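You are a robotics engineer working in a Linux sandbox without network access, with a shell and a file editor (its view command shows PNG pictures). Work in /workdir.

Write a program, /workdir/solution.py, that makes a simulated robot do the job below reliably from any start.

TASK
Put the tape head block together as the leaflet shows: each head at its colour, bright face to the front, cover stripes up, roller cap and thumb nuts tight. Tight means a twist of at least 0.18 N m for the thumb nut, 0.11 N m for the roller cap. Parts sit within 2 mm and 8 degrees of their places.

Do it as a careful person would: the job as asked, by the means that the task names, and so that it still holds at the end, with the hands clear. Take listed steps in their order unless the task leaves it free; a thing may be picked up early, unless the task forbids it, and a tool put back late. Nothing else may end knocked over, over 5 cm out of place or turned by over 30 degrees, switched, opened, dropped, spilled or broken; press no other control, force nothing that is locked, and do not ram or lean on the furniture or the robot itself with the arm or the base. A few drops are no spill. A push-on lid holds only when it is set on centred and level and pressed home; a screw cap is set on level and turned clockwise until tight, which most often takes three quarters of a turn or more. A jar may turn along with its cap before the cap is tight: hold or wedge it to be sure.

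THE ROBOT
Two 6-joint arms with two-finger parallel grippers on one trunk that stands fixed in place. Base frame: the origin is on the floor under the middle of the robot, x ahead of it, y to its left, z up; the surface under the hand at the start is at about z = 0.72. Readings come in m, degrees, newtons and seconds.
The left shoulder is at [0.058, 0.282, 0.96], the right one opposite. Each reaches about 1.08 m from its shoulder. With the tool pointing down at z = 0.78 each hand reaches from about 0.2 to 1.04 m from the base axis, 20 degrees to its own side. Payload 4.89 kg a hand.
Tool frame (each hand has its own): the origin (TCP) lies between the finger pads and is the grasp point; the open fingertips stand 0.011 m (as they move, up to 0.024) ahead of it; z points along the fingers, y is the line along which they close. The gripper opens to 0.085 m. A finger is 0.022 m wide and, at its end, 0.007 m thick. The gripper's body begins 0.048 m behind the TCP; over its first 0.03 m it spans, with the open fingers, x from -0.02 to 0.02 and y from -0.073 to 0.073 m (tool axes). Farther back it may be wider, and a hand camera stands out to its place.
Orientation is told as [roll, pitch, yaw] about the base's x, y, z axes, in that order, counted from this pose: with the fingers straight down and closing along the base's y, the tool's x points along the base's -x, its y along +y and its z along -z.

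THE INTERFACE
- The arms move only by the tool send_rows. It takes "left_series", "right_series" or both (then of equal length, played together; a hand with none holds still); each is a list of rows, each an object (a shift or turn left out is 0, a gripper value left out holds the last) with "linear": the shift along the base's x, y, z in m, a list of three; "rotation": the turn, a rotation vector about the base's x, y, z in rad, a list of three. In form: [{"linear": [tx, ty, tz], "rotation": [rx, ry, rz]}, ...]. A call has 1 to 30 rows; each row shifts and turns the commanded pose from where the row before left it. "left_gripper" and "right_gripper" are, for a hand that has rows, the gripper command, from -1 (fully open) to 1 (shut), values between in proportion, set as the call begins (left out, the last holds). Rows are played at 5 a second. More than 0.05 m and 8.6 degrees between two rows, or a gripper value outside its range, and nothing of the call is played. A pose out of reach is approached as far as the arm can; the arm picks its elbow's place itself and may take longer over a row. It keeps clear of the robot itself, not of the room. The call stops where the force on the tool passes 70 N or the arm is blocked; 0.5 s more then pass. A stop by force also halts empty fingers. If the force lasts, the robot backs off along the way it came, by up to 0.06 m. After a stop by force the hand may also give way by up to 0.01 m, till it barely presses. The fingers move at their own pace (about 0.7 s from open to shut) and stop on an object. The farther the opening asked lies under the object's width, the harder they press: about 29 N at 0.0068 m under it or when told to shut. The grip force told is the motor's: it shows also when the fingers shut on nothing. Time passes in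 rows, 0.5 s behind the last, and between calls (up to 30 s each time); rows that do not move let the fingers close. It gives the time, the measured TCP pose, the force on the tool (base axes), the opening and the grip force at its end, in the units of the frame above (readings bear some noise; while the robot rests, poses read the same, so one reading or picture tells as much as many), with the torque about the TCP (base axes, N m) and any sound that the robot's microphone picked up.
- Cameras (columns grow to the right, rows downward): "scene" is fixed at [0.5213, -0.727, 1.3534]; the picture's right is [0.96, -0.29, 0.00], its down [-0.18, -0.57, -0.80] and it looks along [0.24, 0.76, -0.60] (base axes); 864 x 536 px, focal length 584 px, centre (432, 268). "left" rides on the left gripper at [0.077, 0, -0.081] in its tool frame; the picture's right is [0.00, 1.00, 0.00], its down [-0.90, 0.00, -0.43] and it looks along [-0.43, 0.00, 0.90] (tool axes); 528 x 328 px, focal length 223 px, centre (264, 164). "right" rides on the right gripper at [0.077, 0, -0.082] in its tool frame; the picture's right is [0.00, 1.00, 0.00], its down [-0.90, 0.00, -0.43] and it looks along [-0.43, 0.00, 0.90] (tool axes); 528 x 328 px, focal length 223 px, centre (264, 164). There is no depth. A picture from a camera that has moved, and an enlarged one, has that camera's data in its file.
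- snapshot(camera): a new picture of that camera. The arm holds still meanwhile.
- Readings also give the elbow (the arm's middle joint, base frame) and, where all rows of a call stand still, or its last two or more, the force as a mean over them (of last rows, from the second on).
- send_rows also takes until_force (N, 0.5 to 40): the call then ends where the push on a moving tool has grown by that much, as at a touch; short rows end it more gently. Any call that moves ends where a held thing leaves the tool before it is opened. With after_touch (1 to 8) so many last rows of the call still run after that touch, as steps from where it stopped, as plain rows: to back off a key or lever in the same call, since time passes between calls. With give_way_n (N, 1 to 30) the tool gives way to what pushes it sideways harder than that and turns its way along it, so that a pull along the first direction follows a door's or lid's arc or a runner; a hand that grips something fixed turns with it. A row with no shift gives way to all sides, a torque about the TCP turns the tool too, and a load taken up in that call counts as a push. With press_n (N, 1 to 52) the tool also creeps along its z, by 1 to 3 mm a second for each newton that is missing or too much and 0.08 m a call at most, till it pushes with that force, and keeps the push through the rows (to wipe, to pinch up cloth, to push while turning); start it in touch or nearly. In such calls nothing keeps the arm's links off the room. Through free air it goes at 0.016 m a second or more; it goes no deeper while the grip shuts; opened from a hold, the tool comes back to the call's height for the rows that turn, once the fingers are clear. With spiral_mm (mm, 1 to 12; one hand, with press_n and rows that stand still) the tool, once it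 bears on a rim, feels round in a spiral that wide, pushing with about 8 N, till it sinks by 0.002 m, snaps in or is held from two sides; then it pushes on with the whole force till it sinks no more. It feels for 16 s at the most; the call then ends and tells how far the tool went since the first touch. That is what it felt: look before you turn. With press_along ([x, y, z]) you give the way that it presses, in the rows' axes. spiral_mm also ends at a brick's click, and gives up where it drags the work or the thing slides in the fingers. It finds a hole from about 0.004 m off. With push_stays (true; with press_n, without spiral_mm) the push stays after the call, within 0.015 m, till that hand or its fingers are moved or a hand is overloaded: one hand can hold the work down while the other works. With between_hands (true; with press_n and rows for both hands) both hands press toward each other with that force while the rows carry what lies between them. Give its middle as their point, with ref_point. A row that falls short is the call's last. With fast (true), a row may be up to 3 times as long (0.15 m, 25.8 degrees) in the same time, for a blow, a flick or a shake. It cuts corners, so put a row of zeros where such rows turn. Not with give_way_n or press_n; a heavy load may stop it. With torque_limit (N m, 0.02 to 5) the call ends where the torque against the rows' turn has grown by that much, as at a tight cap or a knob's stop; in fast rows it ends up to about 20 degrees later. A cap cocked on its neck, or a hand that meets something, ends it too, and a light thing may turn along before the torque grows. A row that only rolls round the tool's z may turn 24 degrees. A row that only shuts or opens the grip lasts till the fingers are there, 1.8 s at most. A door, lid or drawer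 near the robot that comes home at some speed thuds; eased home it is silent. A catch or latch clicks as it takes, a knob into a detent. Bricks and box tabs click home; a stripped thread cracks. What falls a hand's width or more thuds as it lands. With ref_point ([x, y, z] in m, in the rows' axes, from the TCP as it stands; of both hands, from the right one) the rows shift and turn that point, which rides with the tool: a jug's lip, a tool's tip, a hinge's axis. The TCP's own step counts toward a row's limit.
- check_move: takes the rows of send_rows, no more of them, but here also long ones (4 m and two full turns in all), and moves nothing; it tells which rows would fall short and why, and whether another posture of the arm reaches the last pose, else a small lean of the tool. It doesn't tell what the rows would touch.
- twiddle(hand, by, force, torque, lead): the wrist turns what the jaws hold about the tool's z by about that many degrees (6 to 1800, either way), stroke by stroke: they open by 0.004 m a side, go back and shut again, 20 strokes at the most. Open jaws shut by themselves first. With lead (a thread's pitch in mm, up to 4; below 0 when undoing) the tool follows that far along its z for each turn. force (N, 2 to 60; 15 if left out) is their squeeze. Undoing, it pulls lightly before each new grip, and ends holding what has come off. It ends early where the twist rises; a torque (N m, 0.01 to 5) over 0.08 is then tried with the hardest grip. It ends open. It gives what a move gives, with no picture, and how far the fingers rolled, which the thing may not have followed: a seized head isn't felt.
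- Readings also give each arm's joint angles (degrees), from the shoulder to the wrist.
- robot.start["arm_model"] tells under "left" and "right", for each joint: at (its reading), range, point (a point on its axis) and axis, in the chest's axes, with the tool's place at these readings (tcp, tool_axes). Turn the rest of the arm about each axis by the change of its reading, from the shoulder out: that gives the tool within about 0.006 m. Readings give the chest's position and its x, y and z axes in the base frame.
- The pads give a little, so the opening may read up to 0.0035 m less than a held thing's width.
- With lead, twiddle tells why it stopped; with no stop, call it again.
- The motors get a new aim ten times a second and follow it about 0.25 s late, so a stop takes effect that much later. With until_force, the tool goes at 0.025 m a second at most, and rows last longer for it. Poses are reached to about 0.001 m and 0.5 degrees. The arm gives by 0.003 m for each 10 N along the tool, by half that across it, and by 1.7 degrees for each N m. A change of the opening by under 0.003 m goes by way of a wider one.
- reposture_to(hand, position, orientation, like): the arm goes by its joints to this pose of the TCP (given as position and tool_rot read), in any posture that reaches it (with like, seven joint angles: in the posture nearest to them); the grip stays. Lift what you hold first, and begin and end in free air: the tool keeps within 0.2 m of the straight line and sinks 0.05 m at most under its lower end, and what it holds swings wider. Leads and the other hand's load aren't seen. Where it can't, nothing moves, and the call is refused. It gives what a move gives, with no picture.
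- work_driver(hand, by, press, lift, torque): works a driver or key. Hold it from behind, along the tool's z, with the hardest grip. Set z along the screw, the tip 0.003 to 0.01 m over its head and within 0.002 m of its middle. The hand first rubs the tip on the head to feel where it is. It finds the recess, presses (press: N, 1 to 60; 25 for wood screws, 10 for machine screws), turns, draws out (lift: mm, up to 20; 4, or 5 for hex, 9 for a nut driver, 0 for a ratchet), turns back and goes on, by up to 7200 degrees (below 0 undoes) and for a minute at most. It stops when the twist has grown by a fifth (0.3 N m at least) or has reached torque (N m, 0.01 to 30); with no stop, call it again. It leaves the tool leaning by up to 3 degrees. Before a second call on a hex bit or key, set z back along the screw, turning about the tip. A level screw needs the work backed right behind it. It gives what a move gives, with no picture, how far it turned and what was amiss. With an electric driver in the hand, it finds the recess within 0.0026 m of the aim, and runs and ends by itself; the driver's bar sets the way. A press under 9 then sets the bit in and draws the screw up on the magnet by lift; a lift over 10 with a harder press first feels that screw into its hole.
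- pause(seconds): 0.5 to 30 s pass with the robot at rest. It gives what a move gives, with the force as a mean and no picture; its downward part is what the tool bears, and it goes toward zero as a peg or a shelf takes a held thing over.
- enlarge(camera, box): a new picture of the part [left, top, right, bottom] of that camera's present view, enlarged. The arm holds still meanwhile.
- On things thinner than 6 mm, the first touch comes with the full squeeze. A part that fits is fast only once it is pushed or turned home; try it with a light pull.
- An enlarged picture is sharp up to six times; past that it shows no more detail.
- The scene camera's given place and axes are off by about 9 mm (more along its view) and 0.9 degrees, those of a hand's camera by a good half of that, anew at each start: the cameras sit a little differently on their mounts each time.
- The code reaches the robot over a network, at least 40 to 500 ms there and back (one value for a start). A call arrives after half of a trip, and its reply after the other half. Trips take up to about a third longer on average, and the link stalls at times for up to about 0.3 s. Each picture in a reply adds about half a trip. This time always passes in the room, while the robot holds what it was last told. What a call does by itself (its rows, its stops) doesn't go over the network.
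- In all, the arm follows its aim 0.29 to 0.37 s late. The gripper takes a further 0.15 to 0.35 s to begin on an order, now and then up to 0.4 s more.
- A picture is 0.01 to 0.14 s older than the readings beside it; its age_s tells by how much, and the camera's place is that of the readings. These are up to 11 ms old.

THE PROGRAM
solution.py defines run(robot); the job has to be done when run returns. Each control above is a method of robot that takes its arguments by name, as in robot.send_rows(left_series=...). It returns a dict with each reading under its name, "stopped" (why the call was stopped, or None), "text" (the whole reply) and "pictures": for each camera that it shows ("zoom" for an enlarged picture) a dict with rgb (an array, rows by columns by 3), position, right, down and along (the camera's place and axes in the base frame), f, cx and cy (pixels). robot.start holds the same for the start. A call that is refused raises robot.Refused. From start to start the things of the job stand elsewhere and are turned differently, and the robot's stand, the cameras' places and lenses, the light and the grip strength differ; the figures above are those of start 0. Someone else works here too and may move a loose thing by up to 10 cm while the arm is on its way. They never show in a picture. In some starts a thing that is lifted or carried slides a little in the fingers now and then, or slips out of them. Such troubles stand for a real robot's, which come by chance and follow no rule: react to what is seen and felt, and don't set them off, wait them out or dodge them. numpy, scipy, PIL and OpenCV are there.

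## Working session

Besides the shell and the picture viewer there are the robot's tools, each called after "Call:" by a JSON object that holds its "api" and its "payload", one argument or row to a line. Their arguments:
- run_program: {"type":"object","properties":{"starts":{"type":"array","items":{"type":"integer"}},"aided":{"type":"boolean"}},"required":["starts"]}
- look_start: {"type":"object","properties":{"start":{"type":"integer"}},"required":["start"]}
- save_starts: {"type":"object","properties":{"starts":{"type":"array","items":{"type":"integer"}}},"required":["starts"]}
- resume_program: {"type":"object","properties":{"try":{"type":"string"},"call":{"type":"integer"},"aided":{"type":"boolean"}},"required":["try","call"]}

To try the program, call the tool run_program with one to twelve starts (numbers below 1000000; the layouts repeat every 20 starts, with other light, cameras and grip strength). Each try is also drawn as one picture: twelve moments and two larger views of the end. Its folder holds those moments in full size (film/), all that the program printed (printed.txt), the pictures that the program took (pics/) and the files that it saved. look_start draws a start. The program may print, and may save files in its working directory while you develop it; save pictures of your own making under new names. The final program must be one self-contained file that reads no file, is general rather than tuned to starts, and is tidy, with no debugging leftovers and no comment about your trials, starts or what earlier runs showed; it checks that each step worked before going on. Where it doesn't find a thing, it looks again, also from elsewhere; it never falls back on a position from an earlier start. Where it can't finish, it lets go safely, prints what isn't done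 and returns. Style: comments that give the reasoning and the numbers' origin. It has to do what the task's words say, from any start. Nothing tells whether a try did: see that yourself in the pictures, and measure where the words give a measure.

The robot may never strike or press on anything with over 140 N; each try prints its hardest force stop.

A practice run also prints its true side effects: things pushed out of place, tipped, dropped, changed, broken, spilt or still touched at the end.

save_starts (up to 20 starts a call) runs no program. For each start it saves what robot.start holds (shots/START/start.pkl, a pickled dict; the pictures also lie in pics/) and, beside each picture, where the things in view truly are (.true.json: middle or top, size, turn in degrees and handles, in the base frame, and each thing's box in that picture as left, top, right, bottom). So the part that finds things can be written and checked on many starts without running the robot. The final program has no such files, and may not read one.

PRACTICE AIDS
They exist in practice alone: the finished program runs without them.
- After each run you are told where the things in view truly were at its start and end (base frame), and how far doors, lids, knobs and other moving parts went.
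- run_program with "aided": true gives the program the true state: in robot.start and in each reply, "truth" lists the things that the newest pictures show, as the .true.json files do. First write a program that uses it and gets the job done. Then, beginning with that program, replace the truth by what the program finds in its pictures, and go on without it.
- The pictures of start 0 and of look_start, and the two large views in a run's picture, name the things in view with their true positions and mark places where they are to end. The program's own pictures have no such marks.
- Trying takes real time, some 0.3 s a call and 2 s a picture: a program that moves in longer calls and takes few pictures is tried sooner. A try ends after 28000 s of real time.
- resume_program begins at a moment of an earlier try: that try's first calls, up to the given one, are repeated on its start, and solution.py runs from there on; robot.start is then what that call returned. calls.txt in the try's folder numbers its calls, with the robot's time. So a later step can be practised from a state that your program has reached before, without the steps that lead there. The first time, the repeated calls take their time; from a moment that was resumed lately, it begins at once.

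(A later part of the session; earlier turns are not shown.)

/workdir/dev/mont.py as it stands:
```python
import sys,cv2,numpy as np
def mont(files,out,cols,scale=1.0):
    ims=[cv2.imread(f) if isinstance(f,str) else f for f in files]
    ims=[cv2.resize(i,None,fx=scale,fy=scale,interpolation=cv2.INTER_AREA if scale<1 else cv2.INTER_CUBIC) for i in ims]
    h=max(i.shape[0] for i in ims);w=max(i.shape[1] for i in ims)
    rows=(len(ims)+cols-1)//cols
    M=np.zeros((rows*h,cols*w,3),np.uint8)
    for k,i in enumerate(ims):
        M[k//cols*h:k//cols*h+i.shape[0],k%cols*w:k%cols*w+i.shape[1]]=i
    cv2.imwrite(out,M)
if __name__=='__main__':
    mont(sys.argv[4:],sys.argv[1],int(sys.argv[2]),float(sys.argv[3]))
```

```bash
cd /workdir && sed -n 520,1065p solution.py
```

```text
    # Once more, now with the size and perspective that go with the place found.
    rough = [search(views, [part], Thing.edges, 8 * cell, cell, 2 * cell)[0] for part in rough]
    return max((refine(views, part, rise, tip) for part in rough + guesses[:1]),
               key=lambda part: evidence(views, part))


def soundness(views, part):
    """A fit's quality, marked down if one of its sides lacks edges.

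    Long straight lines, as on a board or the leaflet, fit a lying part on two sides only.
    """
    outwards, founds = [], []
    for view in views:
        points, along = part.placed(part.edges(view))
        reach = max(0.6 / view.pixel_size(part.centre), 0.9)
        edge, normal, found = find_edges(view, points, along, reach)
        normal *= np.sign((normal * (edge - view.project(part.centre))).sum(1, keepdims=True))
        outwards.append(normal[view.shows(edge)])
        founds.append(found[view.shows(edge)])
    sides = ring(1, n=24)[:, :2] @ np.vstack(outwards).T > 0.7      # quarters of a turn
    shares = ((sides & np.concatenate(founds)).sum(1) + 0.25) / (sides.sum(1) + 1)
    return min(part.quality, shares.min() + 0.3)


def evidence(views, part):
    """Edges found beyond chance. Of two models that fit, the one that explains more wins."""
    count = sum(len(part.edges(view)) for view in views)
    return ((part.quality + soundness(views, part)) / 2 - 0.3) * count ** 0.5


def detect(views, kind, around, span, rise=0.0, fallen=False):
    """The best fit of a part of this kind near a place."""
    guesses = [Thing(around, turn, kind) for turn in resting_turns(kind.shape, fallen)]
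    part = best_fit(views, guesses, span, rise, tip=10 * (fallen and kind is COVER))
    return part.levelled() if part.tilt < 4 else part


def propped(views, part):
    """The same part, or a clearly better fit of it as leaning on something."""
    turns = resting_turns(part.kind.shape, True)
    if part.kind is COVER:      # even a poor fit tells which way its long sides run
        turns = [turn for turn in turns
                 if abs(wrap(bearing(turn[:, 1]) - bearing(part.turn[:, 1]), 180)) < 8]
    guesses = [replace(part, turn=turned(x, y) @ turn)
               for x, y in product((-24, -8, 8, 24), repeat=2) for turn in turns]
    other = best_fit(views, guesses, 10, 20, 10)
    guesses = [other.nudged([0, 0, 0, 4 * x, 4 * y, 1.5 * z])
               for x, y, z in product(range(-2, 3), repeat=3)]
    other = best_fit(views, guesses, 8, 6, 5)
    return other if soundness(views, other) > soundness(views, part) + 0.12 else part


def identify(views, kind, around, span, fallen):
    """The part of this kind's shape that two views show near a place, or None.

    A shape may also fit a part of another kind quite well, but the right one then does better.
    """
    part = detect(views, kind, around, span, span, fallen)
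    if fallen and soundness(views, part) < 0.72:
        part = propped(views, part)
    if kind is COVER and part.tilt < 8 and stripes_seen(views, part) < 0.5:
        return None
    tint = tint_of(views, part)
    painted = {other.shape: other for other in KINDS if other.tint == tint}
    if soundness(views, part) < DOUBTFUL or kind.shape not in painted:
        return None
    for shape in set(painted) - {kind.shape, STRIP}:
        rival = detect(views, painted[shape], part.centre, 6, 6, fallen)
        if (kind is not COVER and np.linalg.norm(rival.centre - part.centre) < 12
                and evidence(views, rival) > evidence(views, part)):
            return None
    return replace(part, kind=painted[kind.shape], quality=soundness(views, part))


def fit_plate(view, plate, reach):
    """The plate's pose from a guess; the flat, sharply printed labels have the last word."""
    for model, reaches in ((PLATE, (reach, 3, 2, 2)), (LABELS, (1.5, 1.0, 0.6, 0.4))):
        change, quality = align([view], lambda v, _: plate.nudged(v).placed(model),
                                (30, 30, 0, 0, 0, 20), reaches)
        plate = replace(plate.nudged(change), quality=quality)
    return plate


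def find_plate(view):
    """The plate's pose without any guess."""
    middle = view.on_level(view.size / 2, DECK)
    guesses = [Thing(middle, turned(z=yaw)) for yaw in range(0, 360, 2)]
    return max((fit_plate(view, plate.nudged([0, 0, 0, 0, 0, flip]), 6) for flip in (0, 180)
                for plate in search([view], guesses, lambda *_: PLATE, 200, 2.5)[:4]),
               key=lambda plate: plate.quality)


def calibrate(views, rough):
    """Fits a camera's mount together with the plate's pose, from views on all sides."""
    lens, labels = views[0].lens, rough.placed(LABELS)[0].mean(0)
    anchor = views[0].project(labels)

    def draw(values, _):
        lens.error = error + values[6:]
        return plate.nudged(values).placed(model)

    # The task gives about 5 mm (more along the view) and 0.5 degrees for a hand camera's
    # mount. That is enough to mistake one edge for the next, so the fit starts from many sides.
    slack = (30, 30, 0, 0, 0, 10, 5, 5, 8, 0.5, 0.5, 0.5, 0.1)
    fits = []
    for shift in product(range(-12, 13, 6), range(-12, 13, 6), (-9, 9)):
        lens.error = np.r_[shift, np.zeros(4)]
        plate = replace(rough, centre=rough.centre + views[0].on_level(anchor, DECK) - labels)
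        for model, reaches in ((PLATE, (7, 6, 5, 4, 3, 2, 2)), (LABELS, (1.5, 1, 0.6, 0.6, 0.5))):
            error = lens.error
            change, quality = align(views, draw, slack, reaches)
            plate = replace(plate.nudged(change), quality=quality)
        fits.append((plate, lens.error))
    plate, lens.error = max(fits, key=lambda fit: fit[0].quality)
    # The plate is plain aluminium: its bare front half shows the camera's colour cast.
    bare, lens.white = plate.placed(rectangle(120, 20, 4, -30, -20))[0], np.ones(3)
    colours = np.array([np.median(view.colours(bare), 0) for view in views])
    lens.white = np.median(colours / colours.mean(1, keepdims=True), 0)
    return plate


def bare_table(view, plate):
    """A function that tells, for places (x, y), how far around them the table is bare."""
    x, y = np.arange(400, 900, 4.0), np.arange(-500, 500, 4.0)
    grid = np.stack(np.broadcast_arrays(x[:, None], y, TABLE), axis=2)
    pixels = view.project(grid)
    # Logarithms make the limits hold in any light. Shadows are soft and change the hue little.
    image = np.log(np.maximum(sample(view.rgb, pixels), 0) + 10)
    hue = image - image.mean(2, keepdims=True)
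    bare = view.shows(pixels) & ~on_plate(plate, grid)
    bare &= np.linalg.norm(np.dstack(slopes_of(image)), axis=2) < 0.07
    usual = np.median(hue[bare & on_plate(plate, grid, 60)], 0)
    bare &= np.linalg.norm(hue - usual, axis=2) < 0.07
    room = 4 * cv2.distanceTransform(np.pad(bare[1:-1, 1:-1], 1).astype(np.uint8), cv2.DIST_L2, 5)
    return RegularGridInterpolator((x, y), room.astype(float), bounds_error=False, fill_value=0)


# ------------------------------------------------------------------------------------------
# Hands. A tool pose is (x, y, z, yaw, lean, roll). The lean is a turn about the line along
# which the fingers close, so an upright part can be gripped at any lean.
# ------------------------------------------------------------------------------------------

CAMERA = np.array([76.8, 0.0, -81.5])       # in the tool frame, as the task gives it
CAMERA_AXES = np.array([[0, 1, 0], [-0.903, 0, -0.43], [-0.43, 0, 0.903]]).T
PICTURE = np.array([528, 328])
TRANSIT = DECK + 102    # the longest part hangs 40 under the TCP and clears the studs by 14
LOOKOUT = TABLE + 310   # the fingertips pass over the leaflet, which stands 266 high


class Setback(Exception):
    """A step did not go as it should; the text says what was seen or felt."""


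def tool_pose(place, yaw, lean=0.0):
    return np.r_[place[:3], yaw, lean, 0.0]


def axes_of(pose):
    return turned(z=pose[3]) @ turned(y=pose[4]) @ turned(x=pose[5]) * [-1, 1, -1]


def at_height(pose, z):
    return np.r_[pose[:2], z, pose[3:]]


def raised(pose, by):
    return at_height(pose, pose[2] + by)


def carried(pose, before, after):
    """Where a tool pose ends if it goes along with a thing."""
    turn = after.turn @ before.turn.T
    angles = Rotation.from_matrix(turn @ axes_of(pose) * [-1, 1, -1]).as_euler("ZYX", degrees=True)
    return np.r_[after.centre + turn @ (pose[:3] - before.centre), angles]


def fingertips(opening):
    """How far the tips stand ahead of the TCP: 24 shut and 11 open, on an arc between."""
    return 24 - 13 * (opening / 85) ** 2.5


class Hand:
    """One arm with its gripper and camera."""

    def __init__(self, robot, side):
        self.robot, self.side = robot, side
        self.sign = 1 if side == "left" else -1
        self.shoulder = np.array([60.0, 420.0 * self.sign, 960.0])  # on the first joint's axis
        self.load = None                # the grip in which it holds a part
        self.read(robot.start)
        self.aim = self.pose.copy()     # rows count from the commanded pose, which is not told
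        picture = robot.start["pictures"][side]
        self.focal = picture["f"]
        offset = 1000 * np.asarray(picture["position"]) - self.pose[:3] - self.axes @ CAMERA
        self.lens = Lens(offset * [1, 1, 0])

    def read(self, reply):
        self.pose = self.unwound(np.r_[1000 * np.array(reply[self.side + "_position"]),
                                       reply[self.side + "_tool_rot"][::-1]])
        self.axes = axes_of(self.pose)
        self.opening = 1000 * reply[self.side + "_opening"]
        self.grip_force = reply[self.side + "_grip_force"]

    def arm(self, pose):
        """The arm's heading, its stretch and the turn of its last joint at a tool pose.

        The link lengths are those of the robot's arm model: the wrist's axes cross 242 behind
        the TCP, 134.5 beside the plane of the arm and 100 from the forearm's end.
        """
        x, _, z = axes_of(pose).T
        wrist = pose[:3] - 242 * z - self.shoulder
        heading = np.arctan2(wrist[1], wrist[0]) + self.sign * np.arcsin(
            134.5 / max(np.hypot(*wrist[:2]), 134.5))
        link = np.cross(z, [-np.sin(heading), np.cos(heading), 0])
        link /= np.linalg.norm(link)
        end = wrist - 100 * link
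        stretch = np.hypot(end[:2] @ [np.cos(heading), np.sin(heading)], end[2])
        turn = np.arctan2(z @ np.cross(link, x), -link @ x)
        return np.degrees(heading), stretch, np.degrees(turn)

    def unwound(self, pose):
        """The same pose with its yaw counted the way that the last joint has to turn."""
        heading, _, turn = self.arm(pose)
        return np.r_[pose[:3], heading + turn + wrap(pose[3] - heading - turn), pose[4:]]

    def strain(self, pose, margin=8):
        """How awkward a pose is: about 0 to 30, or infinite if the arm should not go there.

        The arm is straight at 817 mm and its last joint ends at 175 degrees. A tool that leans
        far out of the arm's plane lines up two wrist joints, and the arm may then change its
        posture. Least strain means: fingers down, camera towards the robot, on the own side.
        """
        heading, stretch, turn = self.arm(pose)
        askew = abs(pose[4] * np.sin(np.radians(pose[3] - heading)))
        across = -self.sign * pose[1]
        if stretch > 817 - margin or abs(turn) > 175 - margin or askew > 35 or across > 330:
            return np.inf
        return (turn / 50) ** 2 + (abs(pose[4]) + askew) / 3 + max(across, 0) / 50

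    def drawn_in(self, pose, by):
        inward = (self.shoulder - pose[:3])[:2]
        return np.r_[pose[:2] + by * inward / np.linalg.norm(inward), pose[2:]]

    def rows(self, goals):
        rows = []
        for goal in goals:
            change = self.unwound(goal) - self.aim
            # A row may be 50 mm and 8.6 degrees long.
            count = int(max(np.linalg.norm(change[:3]) / 45, np.linalg.norm(change[3:]) / 8)) + 1
            for _ in range(count):
                before, self.aim = self.aim, self.aim + change / count
                turn = Rotation.from_matrix(axes_of(self.aim) @ axes_of(before).T)
                rows.append({"linear": (change[:3] / count / 1000).tolist(),
                             "rotation": turn.as_rotvec().tolist()})
        return rows

    def send(self, goals, rest=0, opening=None, **options):
        """Plays rows through the goals; returns why the robot stopped early, if it did."""
        rows = self.rows(goals) + [{"linear": [0, 0, 0]}] * rest
        if opening is not None:
            options[self.side + "_gripper"] = float(1 - opening / 42.5)
        stopped = None
        while rows and not stopped:
            reply = self.robot.send_rows(**{self.side + "_series": rows[:30]}, **options)
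            del rows[:30]
            self.read(reply)
            stopped = reply["stopped"] or ("out of reach" in reply["text"] and "out of reach")
        if stopped or "press_n" in options:
            self.aim = self.pose.copy()
        if self.load and (self.opening < 6 or "left the tool" in str(stopped)):
            self.load = None
            raise Setback("the part has slipped out of the fingers")
        return stopped

    def move(self, *goals, opening=None):
        stopped = self.send(goals, 2, opening)
        if stopped:
            raise Setback(f"the {self.side} arm stopped: {stopped}")

    def feel(self, z, force):
        """Goes slowly to a height; tells whether something stopped the hand on the way."""
        return bool(self.send([raised(self.aim, z - self.pose[2])], until_force=force))

    def press(self, force, **options):
        self.send([], 5, press_n=force, press_along=[0, 0, -1], **options)

    def set_fingers(self, opening):
        self.send([], 1, opening)

    def twiddle(self, **options):
        """Turns what the fingers hold along a thread of 1 mm pitch; returns why that ended."""
        reply = self.robot.twiddle(hand=self.side, lead=1.0, **options)
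        self.read(reply)
        self.aim = self.pose.copy()
        return reply["stopped"] or ""

    def travel(self, goal, opening=None):
        """Goes up, across above everything on the table, and down to the goal."""
        start, end = (at_height(p, max(p[2], TRANSIT)) for p in (self.aim, self.unwound(goal)))
        # A leaning tool that turns needs more reach on the way than at either end.
        direct = np.isfinite([self.strain(pose, 2) for pose in np.linspace(start, end, 12)]).all()
        detour = [] if direct else [self.drawn_in(pose, 150) for pose in (start, end)]
        self.move(start, *detour, end, goal, opening=opening)

    def settle(self, goal, tolerance, size):
        """Works off the millimetre or two of play in the joints, for a part of this size."""
        for _ in range(3):
            miss = self.unwound(goal) - self.pose
            if max(np.hypot(*miss[:2]), size / 2 * np.radians(np.abs(miss[3:5]).max())) < tolerance:
                return
            self.move(self.aim + miss)

    def park(self):
        """Clear of the work, of the other arm and of its camera's view."""
        self.travel(tool_pose([480, 520 * self.sign, 1000], 0))

    def look(self, point, zoom):
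        """An enlarged picture around a point."""
        seen = ((point[:3] - self.pose[:3]) @ self.axes - CAMERA) @ CAMERA_AXES
        half = PICTURE / 2 / zoom
        middle = np.clip(PICTURE / 2 + self.focal * seen[:2] / seen[2], half, PICTURE - half)
        box = np.rint(np.r_[middle - half, middle + half]).tolist()
        view = View(self.robot.enlarge(camera=self.side, box=box)["pictures"]["zoom"], self.lens)
        # The arm creeps on a little after a move, and the camera's place is the later reading.
        self.pose[:2] = (view.given_place - self.axes @ CAMERA)[:2]
        return view

    def go_above(self, point, height, ahead=0.0, aside=0.0, yaw=0.0, lean=0.0):
        """Brings the camera over a point, or slantwise as near as the arm gets."""
        place = at_height(point[:3], height) + turned(z=yaw) @ [ahead, aside, 0]
        pose = tool_pose(place, yaw, lean)
        while self.arm(pose)[1] > 795:
            pose = self.drawn_in(pose, 10)
            pose[4] -= 1.5 * np.cos(np.radians(yaw))    # keeps the point in the picture
        self.travel(pose)

    def look_from(self, point, zoom, *station):
        self.go_above(point, *station)
        return self.look(point, zoom)


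# ------------------------------------------------------------------------------------------
# Planning: which hand takes a part, how, and where to
# ------------------------------------------------------------------------------------------

PAD = 11.0          # half a finger's width
SLACK = 10.0        # the fingers open this much wider than the part
YAWS = range(-180, 180, 15)
LEANS = (0, -13, -26, 15)       # a leaning tool reaches farther, or past a neighbour
# A quarter turn of the lean stands a part up. The range is lopsided, since beyond -35 degrees
# the camera would come down to the table.
TIP_LEANS = ((55, -35), (-35, 55))
CRASH = 1000.0      # the cost of a pose in which the gripper would touch something


@dataclass(frozen=True, eq=False)
class Grip:
    hand: Hand
    part: Thing
    pose: np.ndarray
    width: float
    cost: float


@dataclass(frozen=True, eq=False)
class Move:
    grip: Grip
    goal: Thing
    cost: float

    @property
    def pose(self):
        return carried(self.grip.pose, self.grip.part, self.goal)


def cheapest(moves):
    return min((move for move in moves if move), key=lambda move: move.cost, default=None)


def gripper_boxes(width):
    """The gripper around a part, as the low and high corners of boxes in the tool's x, |y|, z."""
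    tip, pad, opened = fingertips(width), width / 2, (width + SLACK) / 2
    return np.array([((-PAD, pad, tip - 18), (PAD, opened + 8, tip)),       # pads
                     ((-13, pad, tip - 37), (13, opened + 15, tip - 18)),   # fingers
                     ((-20, pad, -78), (20, opened + 40, tip - 39)),        # knuckles
                     ((-45, -45, -290), (45, 45, -75)),                     # body and wrist
                     ((30, -28, -115), (110, 28, -50))])                    # camera


def ways_to_hold(part):
    """Tool yaws and widths for a level part, each with a cost for not using its proper sides."""
    size = part.kind.shape.size
    if part.looks_round:
        return [(yaw, size[0], 0) for yaw in YAWS]
    return [(bearing(axis) + quarter, size[k], 15 * (k > 0)) for k, axis in enumerate(part.turn.T)
            for quarter in (-90, 90) if abs(axis[2]) < 0.5 and size[k] + SLACK < 85]


def piece_at(part, place):
    """The points of a part that matter for a grip there; only the cover has others."""
    distances = apart(part.points, place)
    return part.points[distances < distances.min() + 25]


def grip_pose(part, place, angles, width, bare, ups=(UP,)):
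    """The tool pose that leaves so much of the part bare below the pads, for each way up."""
    lean, piece = np.radians(angles[1]), piece_at(part, place) - place
    corner = PAD * (np.cos(lean) + abs(np.sin(lean)))
    pose = np.r_[place + sum(up * ((piece @ up).min() + bare + corner) for up in ups), angles]
    pose[:3] -= (fingertips(width) - PAD) * axes_of(pose)[:, 2]
    return pose


def between_pads(part, pose, width):
    """How wide a part is between the pads, and how far both tips reach past its widest place."""
    axes = axes_of(pose)
    tips = pose[:3] + fingertips(width) * axes[:, 2]
    _, y, z = ((piece_at(part, tips) - tips) @ axes).T
    return np.ptp(y), -max(z[side > side.max() - 1].min() for side in (y, -y))


class Planner:
    """Plans the moves of one part among the plate and other things, given as arrays of points."""

    def __init__(self, hands, plate, others, room):
        self.hands, self.plate, self.room = hands, plate, room
        self.tops = np.vstack([plate.placed(FIXTURES)[0]] + others)
        # The hand comes from above, so all that is below a thing is in the way too. The points
        # begin 2 lower, because heights need less margin than places.
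        points = np.vstack([self.tops - UP * drop for drop in range(2, 80, 7)])
        self.obstacles = points[points[:, 2] > TABLE]

    def cost(self, hand, pose, width):
        strain = max(hand.strain(pose), hand.strain(at_height(pose, TRANSIT)))
        strain += 2 * self.hands.index(hand)        # the first one is at work already
        near = self.obstacles[apart(self.obstacles, pose) < 160]
        if strain == np.inf or not len(near):
            return strain
        points = (near - pose[:3]) @ axes_of(pose)
        points[:, 1] = np.abs(points[:, 1])
        gap = min(np.maximum(low - points, points - high).max(1).min()
                  for low, high in gripper_boxes(width))
        return strain + 20 * max(3 - gap, 0) + CRASH * (gap < 0.5)

    def grips(self, part, leans, heights, shifts=(0,)):
        """The grips at these leans, heights of the fingertips and shifts along the pads."""
        level, grips = part.levelled(), []
        for (yaw, width, extra), shift in product(ways_to_hold(level), shifts):
            along, across, _ = (part.turn @ level.turn.T @ turned(z=yaw)).T
            flank = 0 if level.looks_round else ((part.points - part.centre) @ along).max()
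            if abs(shift) > max(flank, PAD) - 3:
                continue
            # A part that lies askew has a side propped up. Rolled by 11 degrees, the fingers
            # get hold of the cover both on even ground and astride a board's edge.
            slope = np.degrees(np.arcsin(across[2]))
            for lean, bare in product(leans, heights):
                pose = grip_pose(part, part.centre + shift * along,
                                 (yaw, lean, np.clip(slope, -11, 11)), width, bare)
                cost = extra + bare - min(heights) + (abs(slope) + abs(shift)) / 2
                grips += [Grip(hand, level, pose, width, cost + self.cost(hand, pose, width))
                          for hand in self.hands]
        return [grip for grip in grips if grip.cost < np.inf]

    def carry(self, grips, goals):
        """The cheapest move with one of the grips to one of the goals."""
        best = None
        for grip in sorted(grips, key=lambda grip: grip.cost):
            for goal in goals if not best or grip.cost < best.cost else ():
                cost = self.cost(grip.hand, carried(grip.pose, grip.part, goal), grip.width)
                best = cheapest([best, cost < CRASH and Move(grip, goal, grip.cost + cost)])
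        return best

    def to_seat(self, part, seat):
        """The move into the seat, if the part is upright and one hand reaches both places."""
        if part.tilt > 5:
            return None
        part, goal, shape = part.levelled(), seat.filled(self.plate), part.kind.shape
        # Screwing needs the tool along the thread.
        grips = self.grips(part, [0] if seat.thread else LEANS, [shape.bare])
        grips = [grip for grip in grips if grip.cost < CRASH]
        if not shape.period:    # a round part: only the best yaw of each hand and lean matters
            goal = replace(goal, turn=part.turn)
            grips.sort(key=lambda grip: -grip.cost)
            grips = {(grip.hand, grip.pose[4]): grip for grip in grips}.values()
        yaws = np.arange(0, 360, shape.period) if shape.period else YAWS
        return self.carry(grips, [goal.nudged([0, 0, 0, 0, 0, yaw]) for yaw in yaws])

    def tip(self, part):
        """A quarter turn towards upright, if the part lies on a bare piece of the table."""
        if part.kind is COVER or self.room(part.centre[:2]) < 25 or part.foot > TABLE + 3:
            return None
        part, moves = part.levelled(), []
        for (yaw, width, _), (first, last) in product(ways_to_hold(part), TIP_LEANS):
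            turn = (last - first) * turned(z=yaw)[:, 1]
            goal = part.nudged(np.r_[0, 0, 0, turn]).standing_at(at_height(part.centre, TABLE))
            if goal.tilt < part.tilt - 45:
                ups = UP, turned(*turn)[2]
                pose = grip_pose(part, part.centre, (yaw, first, 0), width, 1.5, ups)
                grips = [Grip(hand, part, pose, width, self.cost(hand, pose, width))
                         for hand in self.hands]
                moves.append(self.carry([grip for grip in grips if grip.cost < CRASH], [goal]))
        return cheapest(moves)

    def aside(self, part, seat, grip=None):
        """The move to a bare spot from which the part can be tipped or taken to its seat.

        A part that is hemmed in gets the least bad grip; the hand then feels its way down.
        """
        level = part.levelled()
        # Fingertips that stay 7 high clear a head frame, and at 12 a board or its pegs.
        heights = {min(bare, level.centre[2] - level.foot - 3) for bare in (1, 7, 12)}
        # Held more than 50 off its middle, the cover's 1.2 N could turn it between the pads.
        shifts = (0, -7, 7, -12, 12, -25, 25, -50, 50)
        grips = [grip] if grip else self.grips(part, LEANS, heights, shifts)
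        spots = np.array(list(product(range(460, 800, 30), range(-330, 331, 30), [TABLE])))
        # The roomier and the nearer to the middle of the table's front, the better.
        merit = np.minimum(self.room(spots[:, :2]), 70) - apart(spots, np.array([560, 0])) / 8
        for spot in spots[np.argsort(-merit)[:60]]:
            goals = [level.nudged([0, 0, 0, 0, 0, yaw]).standing_at(spot) for yaw in YAWS]
            goals = [goal for goal in goals if self.is_free(goal)]
            moves = []
            for group in [goals] if level.looks_round else [[goal] for goal in goals]:
                onward = group and (self.to_seat(group[0], seat) or self.tip(group[0]))
                move = onward and self.carry(grips, group)
                moves.append(move and replace(move, cost=move.cost + onward.cost))
            if any(moves):
                return cheapest(moves)
        return None

    def stroke(self, part):
        """The ends of a stroke with which shut fingers draw a part away from the plate, or None."""
        x, y, _ = (part.centre - self.plate.centre) @ self.plate.turn
        # Straight off the long sides; from 85 on, the plate's end is as near as they are.
        away = self.plate.turn @ [x - np.clip(x, -85, 85), y, 0]
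        top, strokes = at_height(part.centre, piece_at(part, part.centre)[:, 2].max()), []
        for yaw, lean in product(YAWS, LEANS):
            start = tool_pose(top, yaw, lean)
            start[:3] -= fingertips(0) * axes_of(start)[:, 2]
            way = np.linspace(start, start + np.r_[30 * away / np.linalg.norm(away), 0, 0, 0], 3)
            strokes.append((sum(self.cost(self.hands[0], pose, 0) for pose in way), way[::2]))
        cost, ends = min(strokes, key=lambda stroke: stroke[0])
        return ends if cost < CRASH and on_plate(self.plate, part.points, 20).any() else None

    def is_free(self, goal):
        outline = goal.points[::8]
        return (self.room(outline[:, :2]).min() > 15
```

```bash
cd /workdir && sed -n 1065,1443p solution.py
```

```text
        return (self.room(outline[:, :2]).min() > 15
                and apart(outline[:, None], self.tops[::4]).min() > 30)


# ------------------------------------------------------------------------------------------
# The job
# ------------------------------------------------------------------------------------------

ATTEMPTS = 20       # moves and setbacks for one seat; a hemmed-in part alone may take ten
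TILE = np.array([95, 150, 0])       # the piece of table in one enlarged picture, less overlap


class Stuck(Exception):
    """There is no way to go on."""


class Job:
    """What is known about the table, and the steps that change it."""

    def __init__(self, robot):
        self.hand, self.idle = Hand(robot, "right"), Hand(robot, "left")
        self.plate = self.room = None
        self.loose = []             # parts that were seen and are not in the hand
        self.doubtful = []          # poor fits, for when a search finds nothing better
        self.vain = []              # fits in whose place the hand found no part
        self.felt = []              # where the fingertips were in grips that came to nothing
        self.done = []              # seats
        self.tight = None           # the seat whose part was last screwed tight

    def change_hands(self):
        self.hand.park()
        self.hand, self.idle = self.idle, self.hand

    def things(self):
        return self.loose + [seat.filled(self.plate) for seat in self.done]

    def missing(self, kinds):
        needed = Counter(seat.kind for seat in SEATS
                         if seat.kind in kinds and seat not in self.done)
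        return list(needed - Counter(part.kind for part in self.loose))

    def planner(self, part, wary=True):
        """A planner for this part; a wary one also keeps off the places where grips failed."""
        others = [thing.points[::2] for thing in self.things() if thing is not part]
        others += self.felt if wary else []
        return Planner((self.hand, self.idle), self.plate, others, self.room)

    # Looking

    def overlook_plate(self):
        """The plate's rough pose, from high up."""
        for x, y in ((730, 0), (650, 150), (820, -150), (820, 150), (650, -150)):
            plate = find_plate(self.hand.look_from(np.array([x, y, DECK]), 1.6, LOOKOUT, -30))
            if plate.quality > 0.6:
                return plate
        raise Stuck("the head plate is nowhere to be seen")

    def calibrate_camera(self):
        """Two heights, two leans and two turns of the hand separate the mount's six errors."""
        hand = self.hand
        for shift in (0, 25, -25):      # from elsewhere, glare falls on other places
            rough = self.overlook_plate()
            point = rough.centre + rough.turn @ [shift, 40, 0]
            views = [hand.look(point, 1.6)] + [hand.look_from(point, 1.6, *station) for station in (
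                (905, 35, 0, 0, 10), (850, -30, 0, 0, -17), (850, 0, 80, 85),
                (850, 0, 110 * hand.sign), (850, 0, -80, -85))]
            self.plate = calibrate(views, rough)
            if self.plate.quality > 0.86:       # a single view that is mistaken costs more
                return
        raise Stuck(f"the {hand.side} camera's views of the plate do not agree")

    def measure_plate(self):
        """The plate stands loose and creeps under the work, so it is measured for each part."""
        # From beside the labels, so that a held part does not hide them.
        aside = 110 if self.hand.load and self.hand.load.part.kind is COVER else 30
        for side in (self.hand.sign, -self.hand.sign):
            point = self.plate.centre + self.plate.turn @ [0, 62, 0]
            view = self.hand.look_from(point, 1.7, TRANSIT + 30, 40, aside * side)
            for thing in self.things():     # the cover may hide the labels' inner edges
                view.ignore(thing)
            plate = fit_plate(view, self.plate, 3)
            showing = view.shows(view.project(plate.placed(LABELS)[0])).mean()
            if plate.quality > 0.72 * max(showing, 0.5):    # the long edges alone give 0.7
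                self.plate = plate
                return
            self.plate = self.overlook_plate()
        raise Setback("the plate's labels do not show clearly")

    def inspect(self, kind, around, span, least, fallen=True, ahead=30):
        """Measures a part from two sides, and notes it if the fit has at least that quality."""
        # Edges that run from one station to the other tell no height; the cover has few others.
        stations = [(ahead, -100), (ahead, 100)] + [(ahead - 150, 0)] * (kind is COVER)
        views = [self.hand.look_from(around, 1.8 if kind is COVER else 5.5, LOOKOUT, *station)
                 for station in stations]
        for view, thing in product(views, self.things()):
            if thing.kind.shape is kind.shape:
                view.ignore(thing)
        part = identify(views, kind, around, span, fallen)
        if not part or not self.missing([part.kind]):
            return
        for support in (TABLE, BOARD, RAILS):
            if abs(part.foot - support) < 3.5:
                part = part.standing_at(at_height(part.centre, support))
        # An empty head frame looks like a head that has sunk into the deck.
        on_deck = kind is not COVER and on_plate(self.plate, part.centre, -5)
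        height = part.foot - (DECK if on_deck else TABLE)
        tried = any(np.linalg.norm(part.centre - other.centre) < 4 for other in self.vain)
        if height > -5 and part.quality >= least and not tried:
            self.loose.append(part)
        elif -5 < height < 25:
            self.doubtful.append(part)

    def scan(self, tiles, kinds, known, fallen):
        """Rough sightings of these kinds on some tiles of the table, the likeliest first."""
        middle = tiles.mean(0)
        if middle[1] * self.hand.sign < -50:
            self.change_hands()
        self.hand.go_above(middle, LOOKOUT, -20)
        self.hand.set_fingers(85)       # out of the picture's middle
        small = list({kind.shape: kind for kind in kinds if kind is not COVER}.values())
        pictures = [(tile, 3.7, small) for tile in tiles if small]
        pictures += [(middle, 1.2, [COVER])] * (COVER in kinds)
        sightings, least = [], 0.42 if fallen else 0.52     # a fallen part may lie askew
        for point, zoom, sought in pictures:
            view = self.hand.look(point, zoom)
            for thing in known:
                view.ignore(thing)
            for _ in range(6):
                fits = [detect([view], kind, point, 320 / zoom, 15, fallen) for kind in sought]
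                fits = [fit for fit in fits if fit.quality > least]
                if not fits:
                    break
                best = max(fits, key=lambda fit: evidence([view], fit))
                if soundness([view], best) > least:
                    sightings.append((replace(best, quality=soundness([view], best)), view))
                view.ignore(best)
                sought = [fit.kind for fit in fits]
        return sorted(sightings, key=lambda sighting: -sighting[0].quality)

    def hunt(self, kinds, around, fallen=True):
        """Searches the table, outwards from a place, until none of these kinds is missing.

        The table is covered twice by blocks of 3 x 3 tiles. The second set is shifted by half
        a tile, and also looks on top of the head frames and the things that are known.
        """
        blocks, count = [], len(self.loose)
        for second, i, j in product((0, 1), range(-2, 3), range(-2, 3)):
            steps = np.array(list(product((-1, 0, 1), (-1, 0, 1), [0]))) + [3 * i, 3 * j, 0]
            tiles = at_height(around[:3], TABLE + 20) + TILE * (steps + second / 2)
            in_reach = (np.abs(tiles[:, 0] - 750) < 320) & (np.abs(tiles[:, 1]) < 600)
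            tiles = tiles[in_reach]
            if len(tiles):
                blocks.append((apart(tiles, around).min() + 330 * second, second, tiles))
        for _, second, tiles in sorted(blocks, key=lambda block: block[0]):
            sought = self.missing(kinds)
            if not sought:
                break
            shapes = {kind.shape for kind in (sought if second else set(KINDS) - {COVER})}
            known = [thing for thing in self.things() if thing.kind.shape in shapes]
            known += [frame.filled(self.plate) for frame in FRAMES if not second]
            for sighting, view in self.scan(tiles, sought, known, fallen)[:4 + 4 * len(sought)]:
                pixel = view.project(sighting.centre)
                fresh = all(apart(view.on_level(pixel, part.centre[2]), part.centre) > 14
                            for part in self.loose[count:])
                if fresh and sighting.kind.shape in [kind.shape for kind in self.missing(kinds)]:
                    level = DECK if on_plate(self.plate, view.on_level(pixel, DECK + 8)) else TABLE
                    self.inspect(sighting.kind, view.on_level(pixel, level + 26), 24, CLEAR, fallen)
        for kind in self.missing(kinds):
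            fits = [part for part in self.doubtful if part.kind is kind]
            self.loose += sorted(fits, key=lambda part: part.quality)[-1:]
        self.doubtful = []

    # Handling

    def grasp(self, part, grip):
        """Grips a loose part. Returns it as the picture shows it, in the tool's frame."""
        if grip.hand is self.idle:
            self.change_hands()
        hand, size = self.hand, max(part.kind.shape.size)
        hand.travel(raised(grip.pose, 45), grip.width + SLACK)
        self.loose.remove(part)     # after any setback from here on, it is looked for anew
        seen = best_fit([hand.look(part.centre, 1 if part.kind is COVER else 3)], [part], 8)
        if seen.quality < 0.45:
            self.vain.append(part)
            raise Setback("the part is no longer where it was")
        pose = carried(grip.pose, part, seen)
        hand.settle(raised(pose, 45), 0.8, size)
        touched = hand.feel(pose[2], 5)
        tips = list(product((-5, 0, 5), np.array([-1, 1]) * (grip.width + SLACK + 8) / 2,
                            [fingertips(grip.width)]))
        tips = hand.pose[:3] + np.array(tips) @ hand.axes.T
        self.felt.append(tips + 3 * UP)     # should this grip fail, the next will be another
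        extent, bite = between_pads(seen, hand.pose, grip.width)
        if touched:
            # A grip should bite by 7 mm, or half the cover; from the third on, 3.5 will do.
            enough = min(7 if len(self.felt) < 3 else 3.5, min(part.kind.shape.size) / 2)
            if hand.pose[2] > pose[2] + 1.5 and bite < enough:
                if len(self.felt) >= 3:
                    self.draw_clear(seen)
                raise Setback("the fingers met something on the way down")
            hand.move(raised(hand.aim, 0.7))    # the tips advance as they close
        hand.set_fingers(0)
        closed = hand.opening
        if not grip.width - 5 < closed < max(grip.width, extent) + 3:   # the pads give by 3.5
            hand.set_fingers(grip.width + SLACK)
            self.vain += [part] * (closed < 3)
            raise Setback(f"the fingers closed to {closed:.0f} mm instead of {grip.width:.0f}")
        hand.load = grip
        centred = (seen.centre - hand.pose[:3]) @ hand.axes * [1, 0, 1]
        return self.in_fingers(replace(seen, centre=centred, turn=axes_of(pose).T @ seen.turn))

    def draw_clear(self, part):
        """Draws a part that lies too near the plate's edge or fixtures into the open."""
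        hand, ends = self.hand, self.planner(part, wary=False).stroke(part)
        if ends is None:
            return
        hand.travel(raised(ends[0], 35), 0)
        if hand.feel(ends[0][2] - 8, 3):
            hand.move(raised(hand.aim, -2.5))   # 1 of play; the arm's give makes 5 N of the rest
            hand.send([hand.aim + ends[1] - ends[0]], until_force=10)
            self.felt = []

    def in_fingers(self, held):
        """Measures a held part anew; both poses are in the tool's frame."""
        hand = self.hand
        view = hand.look(hand.pose[:3] + hand.axes @ held.centre, 1 if held.kind is COVER else 3)
        seen = refine([view], replace(held, centre=hand.pose[:3] + hand.axes @ held.centre,
                                      turn=hand.axes @ held.turn))
        return replace(held, centre=(seen.centre - hand.pose[:3]) @ hand.axes, quality=seen.quality)

    def let_go(self):
        width, self.hand.load = self.hand.load.width, None
        self.hand.set_fingers(width + SLACK)

    def set_down(self, move):
        """Lowers the held part onto the table by feel, as it may hang askew or lower."""
        self.hand.travel(raised(move.pose, 50))
        if not self.hand.feel(move.pose[2] - 12, 3):
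            raise Setback("the table is not felt under the part")
        self.let_go()
        self.inspect(move.goal.kind, move.goal.centre, 16, DOUBTFUL)

    def insert(self, move, held, seat):
        """Brings the held part over its seat and lowers it by feel."""
        hand, before = self.hand, self.plate
        self.measure_plate()
        pose, goal = carried(move.pose, before, self.plate), seat.filled(self.plate)
        hand.travel(at_height(pose, TRANSIT))
        now = self.in_fingers(held)
        # Two pictures of a firm hold agree to 0.8 mm. One camera cannot tell a slide downwards
        # from one forwards, so a part that has slid is set down and gripped anew.
        if np.linalg.norm(now.centre - held.centre) > 1.4 or now.quality < 0.6 * held.quality:
            raise Setback("the part has shifted in the fingers")
        pose[:3] = goal.centre + UP * seat.thread - axes_of(pose) @ now.centre
        above = raised(pose, seat.entry + 5 - seat.foot - seat.thread)
        hand.move(above)
        hand.settle(above, 0.45, max(seat.kind.shape.size))
        hand.feel(pose[2] - 3, 4)
        # The plate slides at 15 N. Heights are felt to 0.4 mm, and a part on a rim is 2 higher.
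        if hand.pose[2] > pose[2] + 1.2:
            hand.press(10, spiral_mm=3)
        else:
            hand.press(6 if seat.thread else 10)
        if hand.pose[2] > pose[2] + 3:
            raise Setback(f"the part stays {hand.pose[2] - pose[2]:.0f} mm above its seat")

    def screw(self, seat):
        """Turns the part down until it takes well over the twist that the task asks for."""
        # The wrist's torque readings scatter by 0.03 N m, so twice that is an ample margin.
        hand, least, ample = self.hand, seat.kind.twist + 0.01, seat.kind.twist + 0.07
        # On a rim of 26 mm the pads slip at 0.01 N m for each newton of the grip.
        firm = float(np.clip(0.0093 * hand.grip_force, least, ample))
        hand.load = self.tight = None
        for torque in [firm] * 4 + [least] * 2:     # a call gets through two and a half turns
            if "torque asked for" in hand.twiddle(by=1800, torque=torque):
                self.tight = seat
                break
            if hand.opening < 6:    # the part stays on its thread and is gripped anew
                print(f"{seat.kind.name}: the fingers have slid off it")
                break
        if self.tight and torque < ample:           # a weak grip adds all that it has
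            hand.twiddle(by=15, torque=ample, force=60)

    # The order of work

    def step(self, seat):
        """Does the next move towards filling a seat; tells whether it is filled."""
        grip = self.hand.load
        if grip:
            self.set_down(self.detour(grip.part, seat, grip))
        part = self.part_for(seat)
        there = apart(part.centre, seat.filled(self.plate).centre) < 8
        if there:
            self.measure_plate()
            if seat.holds(self.plate, part) and (not seat.thread or self.tight is seat):
                self.loose.remove(part)
                return True
        direct = self.planner(part).to_seat(part, seat)
        move = direct or self.planner(part).tip(part) or self.detour(part, seat)
        held = self.grasp(part, move.grip)
        # 10 N is far more than a part weighs, and too little to lift the plate.
        fast = self.hand.feel(self.hand.pose[2] + 12, 10)
        if fast and not (there and direct and seat.thread):     # else it is on its thread already
            self.let_go()
            raise Setback("the part does not come up")
        self.felt = []
        if not direct:
            self.set_down(move)
            return False
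        if not fast:
            self.insert(move, held, seat)
        if seat.thread:
            self.screw(seat)
        else:
            self.let_go()
        self.inspect(seat.kind, seat.filled(self.plate).centre, 6, DOUBTFUL, fallen=False)
        return False

    def part_for(self, seat):
        """The nearest part for a seat. A lost one is looked for in the seat, then all around."""
        place, lost_at = seat.filled(self.plate).centre, self.hand.pose
        if self.missing([seat.kind]):
            self.inspect(seat.kind, place, 20, CLEAR, ahead=90)
            self.hunt([seat.kind], lost_at)
        parts = [part for part in self.loose if part.kind is seat.kind]
        if not parts:
            raise Stuck(f"a {seat.kind.name} is nowhere to be seen")
        return min(parts, key=lambda part: apart(part.centre, place))

    def detour(self, part, seat, grip=None):
        move = self.planner(part).aside(part, seat, grip)
        if not move:
            raise Stuck(f"no way was found to bring the {part.kind.name} to its seat")
        return move

    def fill(self, seat):
        for _ in range(ATTEMPTS):
            try:
                if self.step(seat):
                    self.done.append(seat)
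                    print(f"{seat.kind.name}: in place" + " and tight" * bool(seat.thread))
                    return
            except Setback as setback:
                print(f"{seat.kind.name}: {setback}")
        raise Stuck(f"the {seat.kind.name} does not go into its seat")

    def assemble(self):
        for _ in range(2):
            self.change_hands()
            self.calibrate_camera()
        front = self.hand.look_from(np.array([560, 0, TABLE]), 1, LOOKOUT)
        self.room = bare_table(front, self.plate)
        # The fixings are laid out to the right, the heads and rollers to the left.
        for seats, y in ((SEATS[6:], -290), (SEATS[:6], 340)):
            self.hunt([seat.kind for seat in seats], np.array([770, y, TABLE]), fallen=False)
        for seat in SEATS:
            self.fill(seat)

    def finish(self):
        """Sets down whatever is still held, on a bare spot if it can, and takes the hand away."""
        grip = self.hand.load
        if grip:
            move = self.planner(grip.part).aside(grip.part, SEATS[len(self.done)], grip)
            if move:
                self.hand.travel(raised(move.pose, 50))
            self.hand.feel(TABLE, 3)
            self.let_go()
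        self.hand.park()


def run(robot):
    job = Job(robot)
    for phase in (job.assemble, job.finish):
        try:
            phase()
        except (Stuck, Setback, robot.Refused) as reason:
            print(f"Stopped: {reason}.")
    undone = [seat.kind.name for seat in SEATS if seat not in job.done]
    print("Not done: " + ", ".join(undone) if undone else "The tape head block is complete.")
```

```bash
cd /workdir && python3 - <<'E'
import cv2,numpy as np
ns=[524,526,530,537,539,541,543,547,548,549,550,551,552,553,554,555]
ims=[]
for n in ns:
    im=cv2.resize(cv2.imread(f'runs/032_start810/pics/{n}_zoom.png'),(396,246)); cv2.putText(im,str(n),(5,20),0,0.6,(0,255,255),2); ims.append(im)
cv2.imwrite('/tmp/b.png',np.vstack([np.hstack(ims[i:i+4]) for i in range(0,16,4)]))
E
```

```text
(no output)
```

View /tmp/b.png

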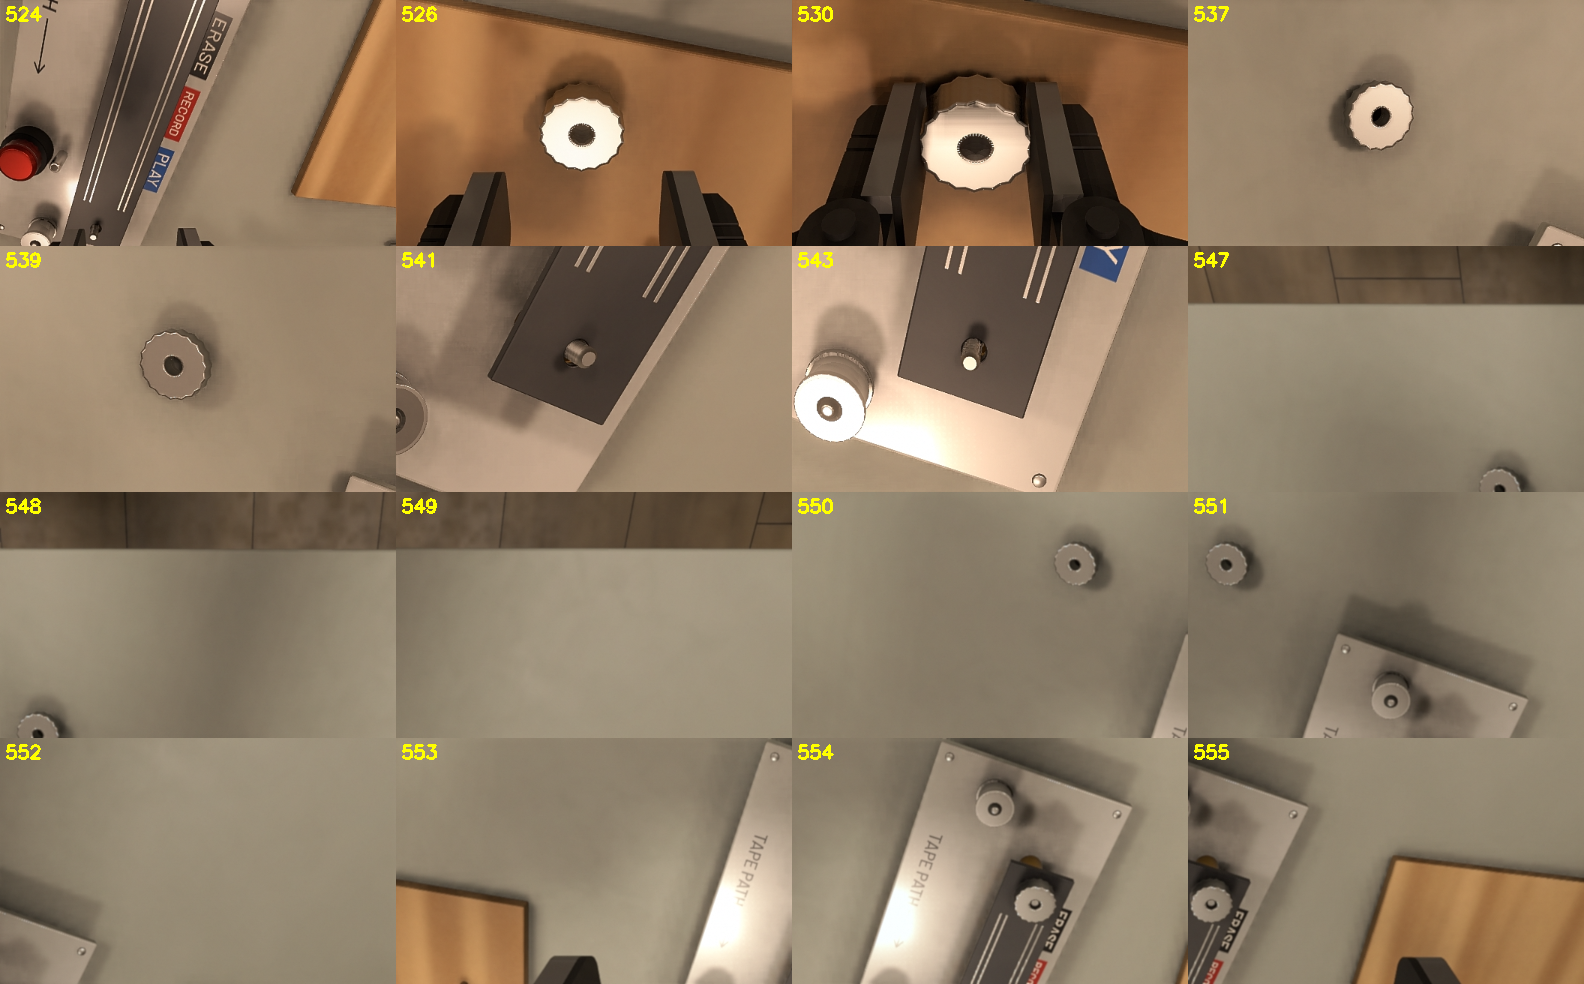

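```bash
cd /workdir && cat dev/t_insp.py; cat dev/ld8.py; cat dev/cache.py; cat dev/ids.py; cat dev/base.py | head -40; ls runs/032_start810/pics/*.png | sed 's/.*\///' | head -24 | tr '\n' ' '; cat runs/032_start810/pics/537_zoom.json
```

```text
import sys; sys.path.insert(0,'/workdir/dev')
from ld7 import *
K={k.name:k for k in (ERASE,RECORD,PLAY,GUIDE,PINCH,CAP,PILLAR,COVER,NUT)}
A=[];rows={}
for s,i,g,C in cases(sys.argv[1]):
    t=g[2]['tag'][2]
    if t['name']=='head cover': continue
    k=K[t['name']]; V=[mkview(p,C) for p in g[1:3]]; c=1000*np.array(t['centre'])
    t0=time.time()
    F={kk:detect(V,kk,np.r_[c[:2]+[4,-4],750],16,28,True) for kk in (k if k.shape is HEAD else ERASE,GUIDE,PINCH,CAP,PILLAR,NUT)}
    p0=F.pop(k); t1=time.time(); p=propped(V,p0); t2=time.time()
    r=max(F.values(),key=lambda q:evidence(V,q))
    tt=min(t['tilt'],180-t['tilt']) if k.shape.reversible else t['tilt']
    pt=min(p.tilt,180-p.tilt) if k.shape.reversible else p.tilt
    bad=np.linalg.norm(p.centre-c)>2.5 or abs(pt-tt)>7
    tilted=min(abs(t['tilt']-a) for a in (0,90,180))>4
    rows.setdefault(k.name[-5:],[]).append((p.quality,r.quality))
    if bad or tilted or p is not p0 or evidence(V,r)>0.75*evidence(V,p0):
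        print('BAD' if bad else '   ',f"{s}/{i} {k.name} t{t['tilt']:.0f}>{p.tilt:.0f} d{np.round(p.centre-c,1)} q{p0.quality:.2f}>{p.quality:.2f} e{evidence(V,p0):.1f}>{evidence(V,p):.1f} rival {r.kind.name} q{r.quality:.2f} e{evidence(V,r):.1f} d{apart(r.centre,c):.0f} {t1-t0:.1f}s {t2-t1:.1f}s")
    if bad:
        v=V[0]; z=1.5
        im=crop(draw(v,p.placed(p.edges(v))[0],z,r=1),(v.project(c)+.5)*z,115); cv2.putText(im,f"{s}/{i} q{p.quality:.2f}",(2,12),0,0.45,(0,0,255),1); A.append(im)
for n,r in rows.items(): r=np.array(r); print(n,'q',np.percentile(r[:,0],[0,20,50]),'rival',np.percentile(r[:,1],[50,100]))
if A: mont(A,sys.argv[2],6,1.0)
import sys,pickle,cv2,numpy as np,functools
sys.path.insert(0,'/workdir/dev')
from vis import *
from mont import mont
from ids import events
np.set_printoptions(suppress=True, precision=2, linewidth=200)
@functools.lru_cache(4)
def load(run): return pickle.load(open('/workdir/runs/%s/pics.pkl'%run,'rb'))
def view(run,i):
    L,ex=load(run); p=dict(L[i]); bgr=cv2.imdecode(np.frombuffer(p['png'],np.uint8),1); p['rgb']=bgr[:,:,::-1]
    v=View(p,Lens(*ex[p['hand']])); v.bgr=bgr; return v
def draw(v,*things,txt=''):
    a=v.bgr.copy()
    for t in things:
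        if t is None: continue
        for x,y in v.project(t.placed(t.edges(v))[0]): cv2.circle(a,(int(round(x)),int(round(y))),1,(0,255,0),-1)
    cv2.putText(a,txt,(4,20),0,0.7,(0,255,0),2); return a
def T(t): return None if t is None else '%s %s yaw %.1f %s q%.2f' % (t.kind.name if t.kind else 'plate', np.round(t.centre, 1), t.yaw, 'tilt %.0f' % t.tilt if t.kind else '', t.quality)
KIND={k.name:k for k in KINDS}
import sys; sys.path.insert(0,'dev')
from t_vis import *
C={}
for s in (5,7,16,17,11,18,21,32):
    A,T=load(s); C[s]={v.p['hand']:(v.lens.offset,v.lens.error,v.lens.white) for v in A}
pickle.dump(C,open('dev/lens005.pkl','wb'))
"""lists identify events of runs: run, pics, kind, around, result"""
import re,glob,sys
def events(pat):
    out=[]
    for f in sorted(glob.glob('/workdir/runs/%s/trace.txt'%pat)):
        pics=[]; plate=None
        for l in open(f):
            m=re.match(r'#\d+ PIC (\d+)',l)
            if m: pics.append(int(m[1]))
            m=re.match(r'  > (calibrate|measure_plate) plate \[(.*?)\] yaw (\S+)',l)
            if m: plate=([float(x) for x in m[2].split()],float(m[3]))
            m=re.match(r'  > identify (.*?) at \[(.*?)\] -> (.*)',l)
            if m: out.append((f.split('/')[-2],pics[-2:],m[1],[float(x) for x in m[2].split()],m[3],plate))
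    return out
if __name__=='__main__':
    for e in events(sys.argv[1]):
        if e[4]!='None' and (len(sys.argv)<3 or sys.argv[2] in e[2]): print(*e[:2],e[4])
import numpy as np, pickle, time, json
from scipy.spatial.transform import Rotation as Rot
R0=np.diag([-1.,1.,-1.])
def rpy(r,p,y): return Rot.from_euler('xyz',[r,p,y],degrees=True).as_matrix()@R0
class Bot:
    def __init__(s,robot):
        s.r=robot; s.last=dict(robot.start); s.log=[]; s.aim={h:s.pose(h) for h in ('left','right')}
    def pose(s,h):
        return np.array(s.last[h+'_position'],float), rpy(*s.last[h+'_tool_rot'])
    def call(s,name,**k):
        t=time.time()
        r=getattr(s.r,name)(**k)
        s.last.update({a:b for a,b in r.items() if a!='pictures'})
        s.dt=time.time()-t
        x=[l for l in r['text'].split('\n') if not l.startswith(('left_','right_','time_s','chest','taken','left joints','right joints')) and 'of its own' not in l]
        if x: s.out('   >>',x)
        return r
    def rows(s,h,p,R,step=0.045,turn=8.):
        p0,Ra=s.aim[h]; s.aim[h]=(np.array(p,float),R)
        d=np.array(p)-p0; w=Rot.from_matrix(R@Ra.T).as_rotvec()
        n=int(max(1,np.ceil(np.linalg.norm(d)/step),np.ceil(np.degrees(np.linalg.norm(w))/turn)))
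        return [{'linear':(d/n).tolist(),'rotation':(w/n).tolist()}]*n
    def move(s,h,p,R,grip=None,step=0.045,still=0,**k):
        rows=s.rows(h,p,R,step)+[{'linear':[0,0,0]}]*still
        if grip is not None: k[h+'_gripper']=grip
        while rows:
            r=s.call('send_rows',**{h+'_series':rows[:30]},**k); rows=rows[30:]
            if r['stopped']: s.aim[h]=s.pose(h); break
        q,Q=s.pose(h)
        s.out(h,'move',np.round(p,4),'err',np.round((q-p)*1000,1),np.round(np.degrees(Rot.from_matrix(Q@R.T).as_rotvec()),2),'F',r[h+'_ft_force'],'M',r[h+'_moment'],'open',r[h+'_opening'],r[h+'_grip_force'],'stop',r['stopped'],'t',r['time_s'],'real %.1f'%s.dt,list(r.get('pictures',{})))
        return r
    def shot(s,h,box=None,tag=''):
        r=s.call('snapshot',camera=h) if box is None else s.call('enlarge',camera=h,box=[float(b) for b in box])
        pic=dict(list(r['pictures'].values())[0]); pic['hand']=h; pic['tag']=tag
        if h!='scene': pic['tcp'],pic['R']=s.pose(h)
        pic['truth']=r.get('truth'); pic['box']=box
        s.log.append(pic); s.out('shot',len(s.log)-1,h,tag,box,pic['f'],pic['cx'],pic['cy'],pic['rgb'].shape,'real %.1f'%s.dt)
        return pic
    def zoom_at(s,h,P,z,tag=''):
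        p,R=s.pose(h)
000_left.png 000_right.png 000_scene.png 004_zoom.png 005_zoom.png 008_zoom.png 010_zoom.png 013_zoom.png 015_zoom.png 018_zoom.png 022_zoom.png 024_zoom.png 027_zoom.png 029_zoom.png 032_zoom.png 034_zoom.png 037_zoom.png 040_zoom.png 044_zoom.png 045_zoom.png 046_zoom.png 047_zoom.png 049_zoom.png 050_zoom.png {"position": [0.5045, -0.0999, 1.1123], "right": [-0.0069, 1.0, -0.0], "down": [0.904, 0.0062, 0.4275], "along": [0.4275, 0.0029, -0.904], "f": 1218.3, "cx": -64.0, "cy": 568.5, "age_s": 0.12}
```

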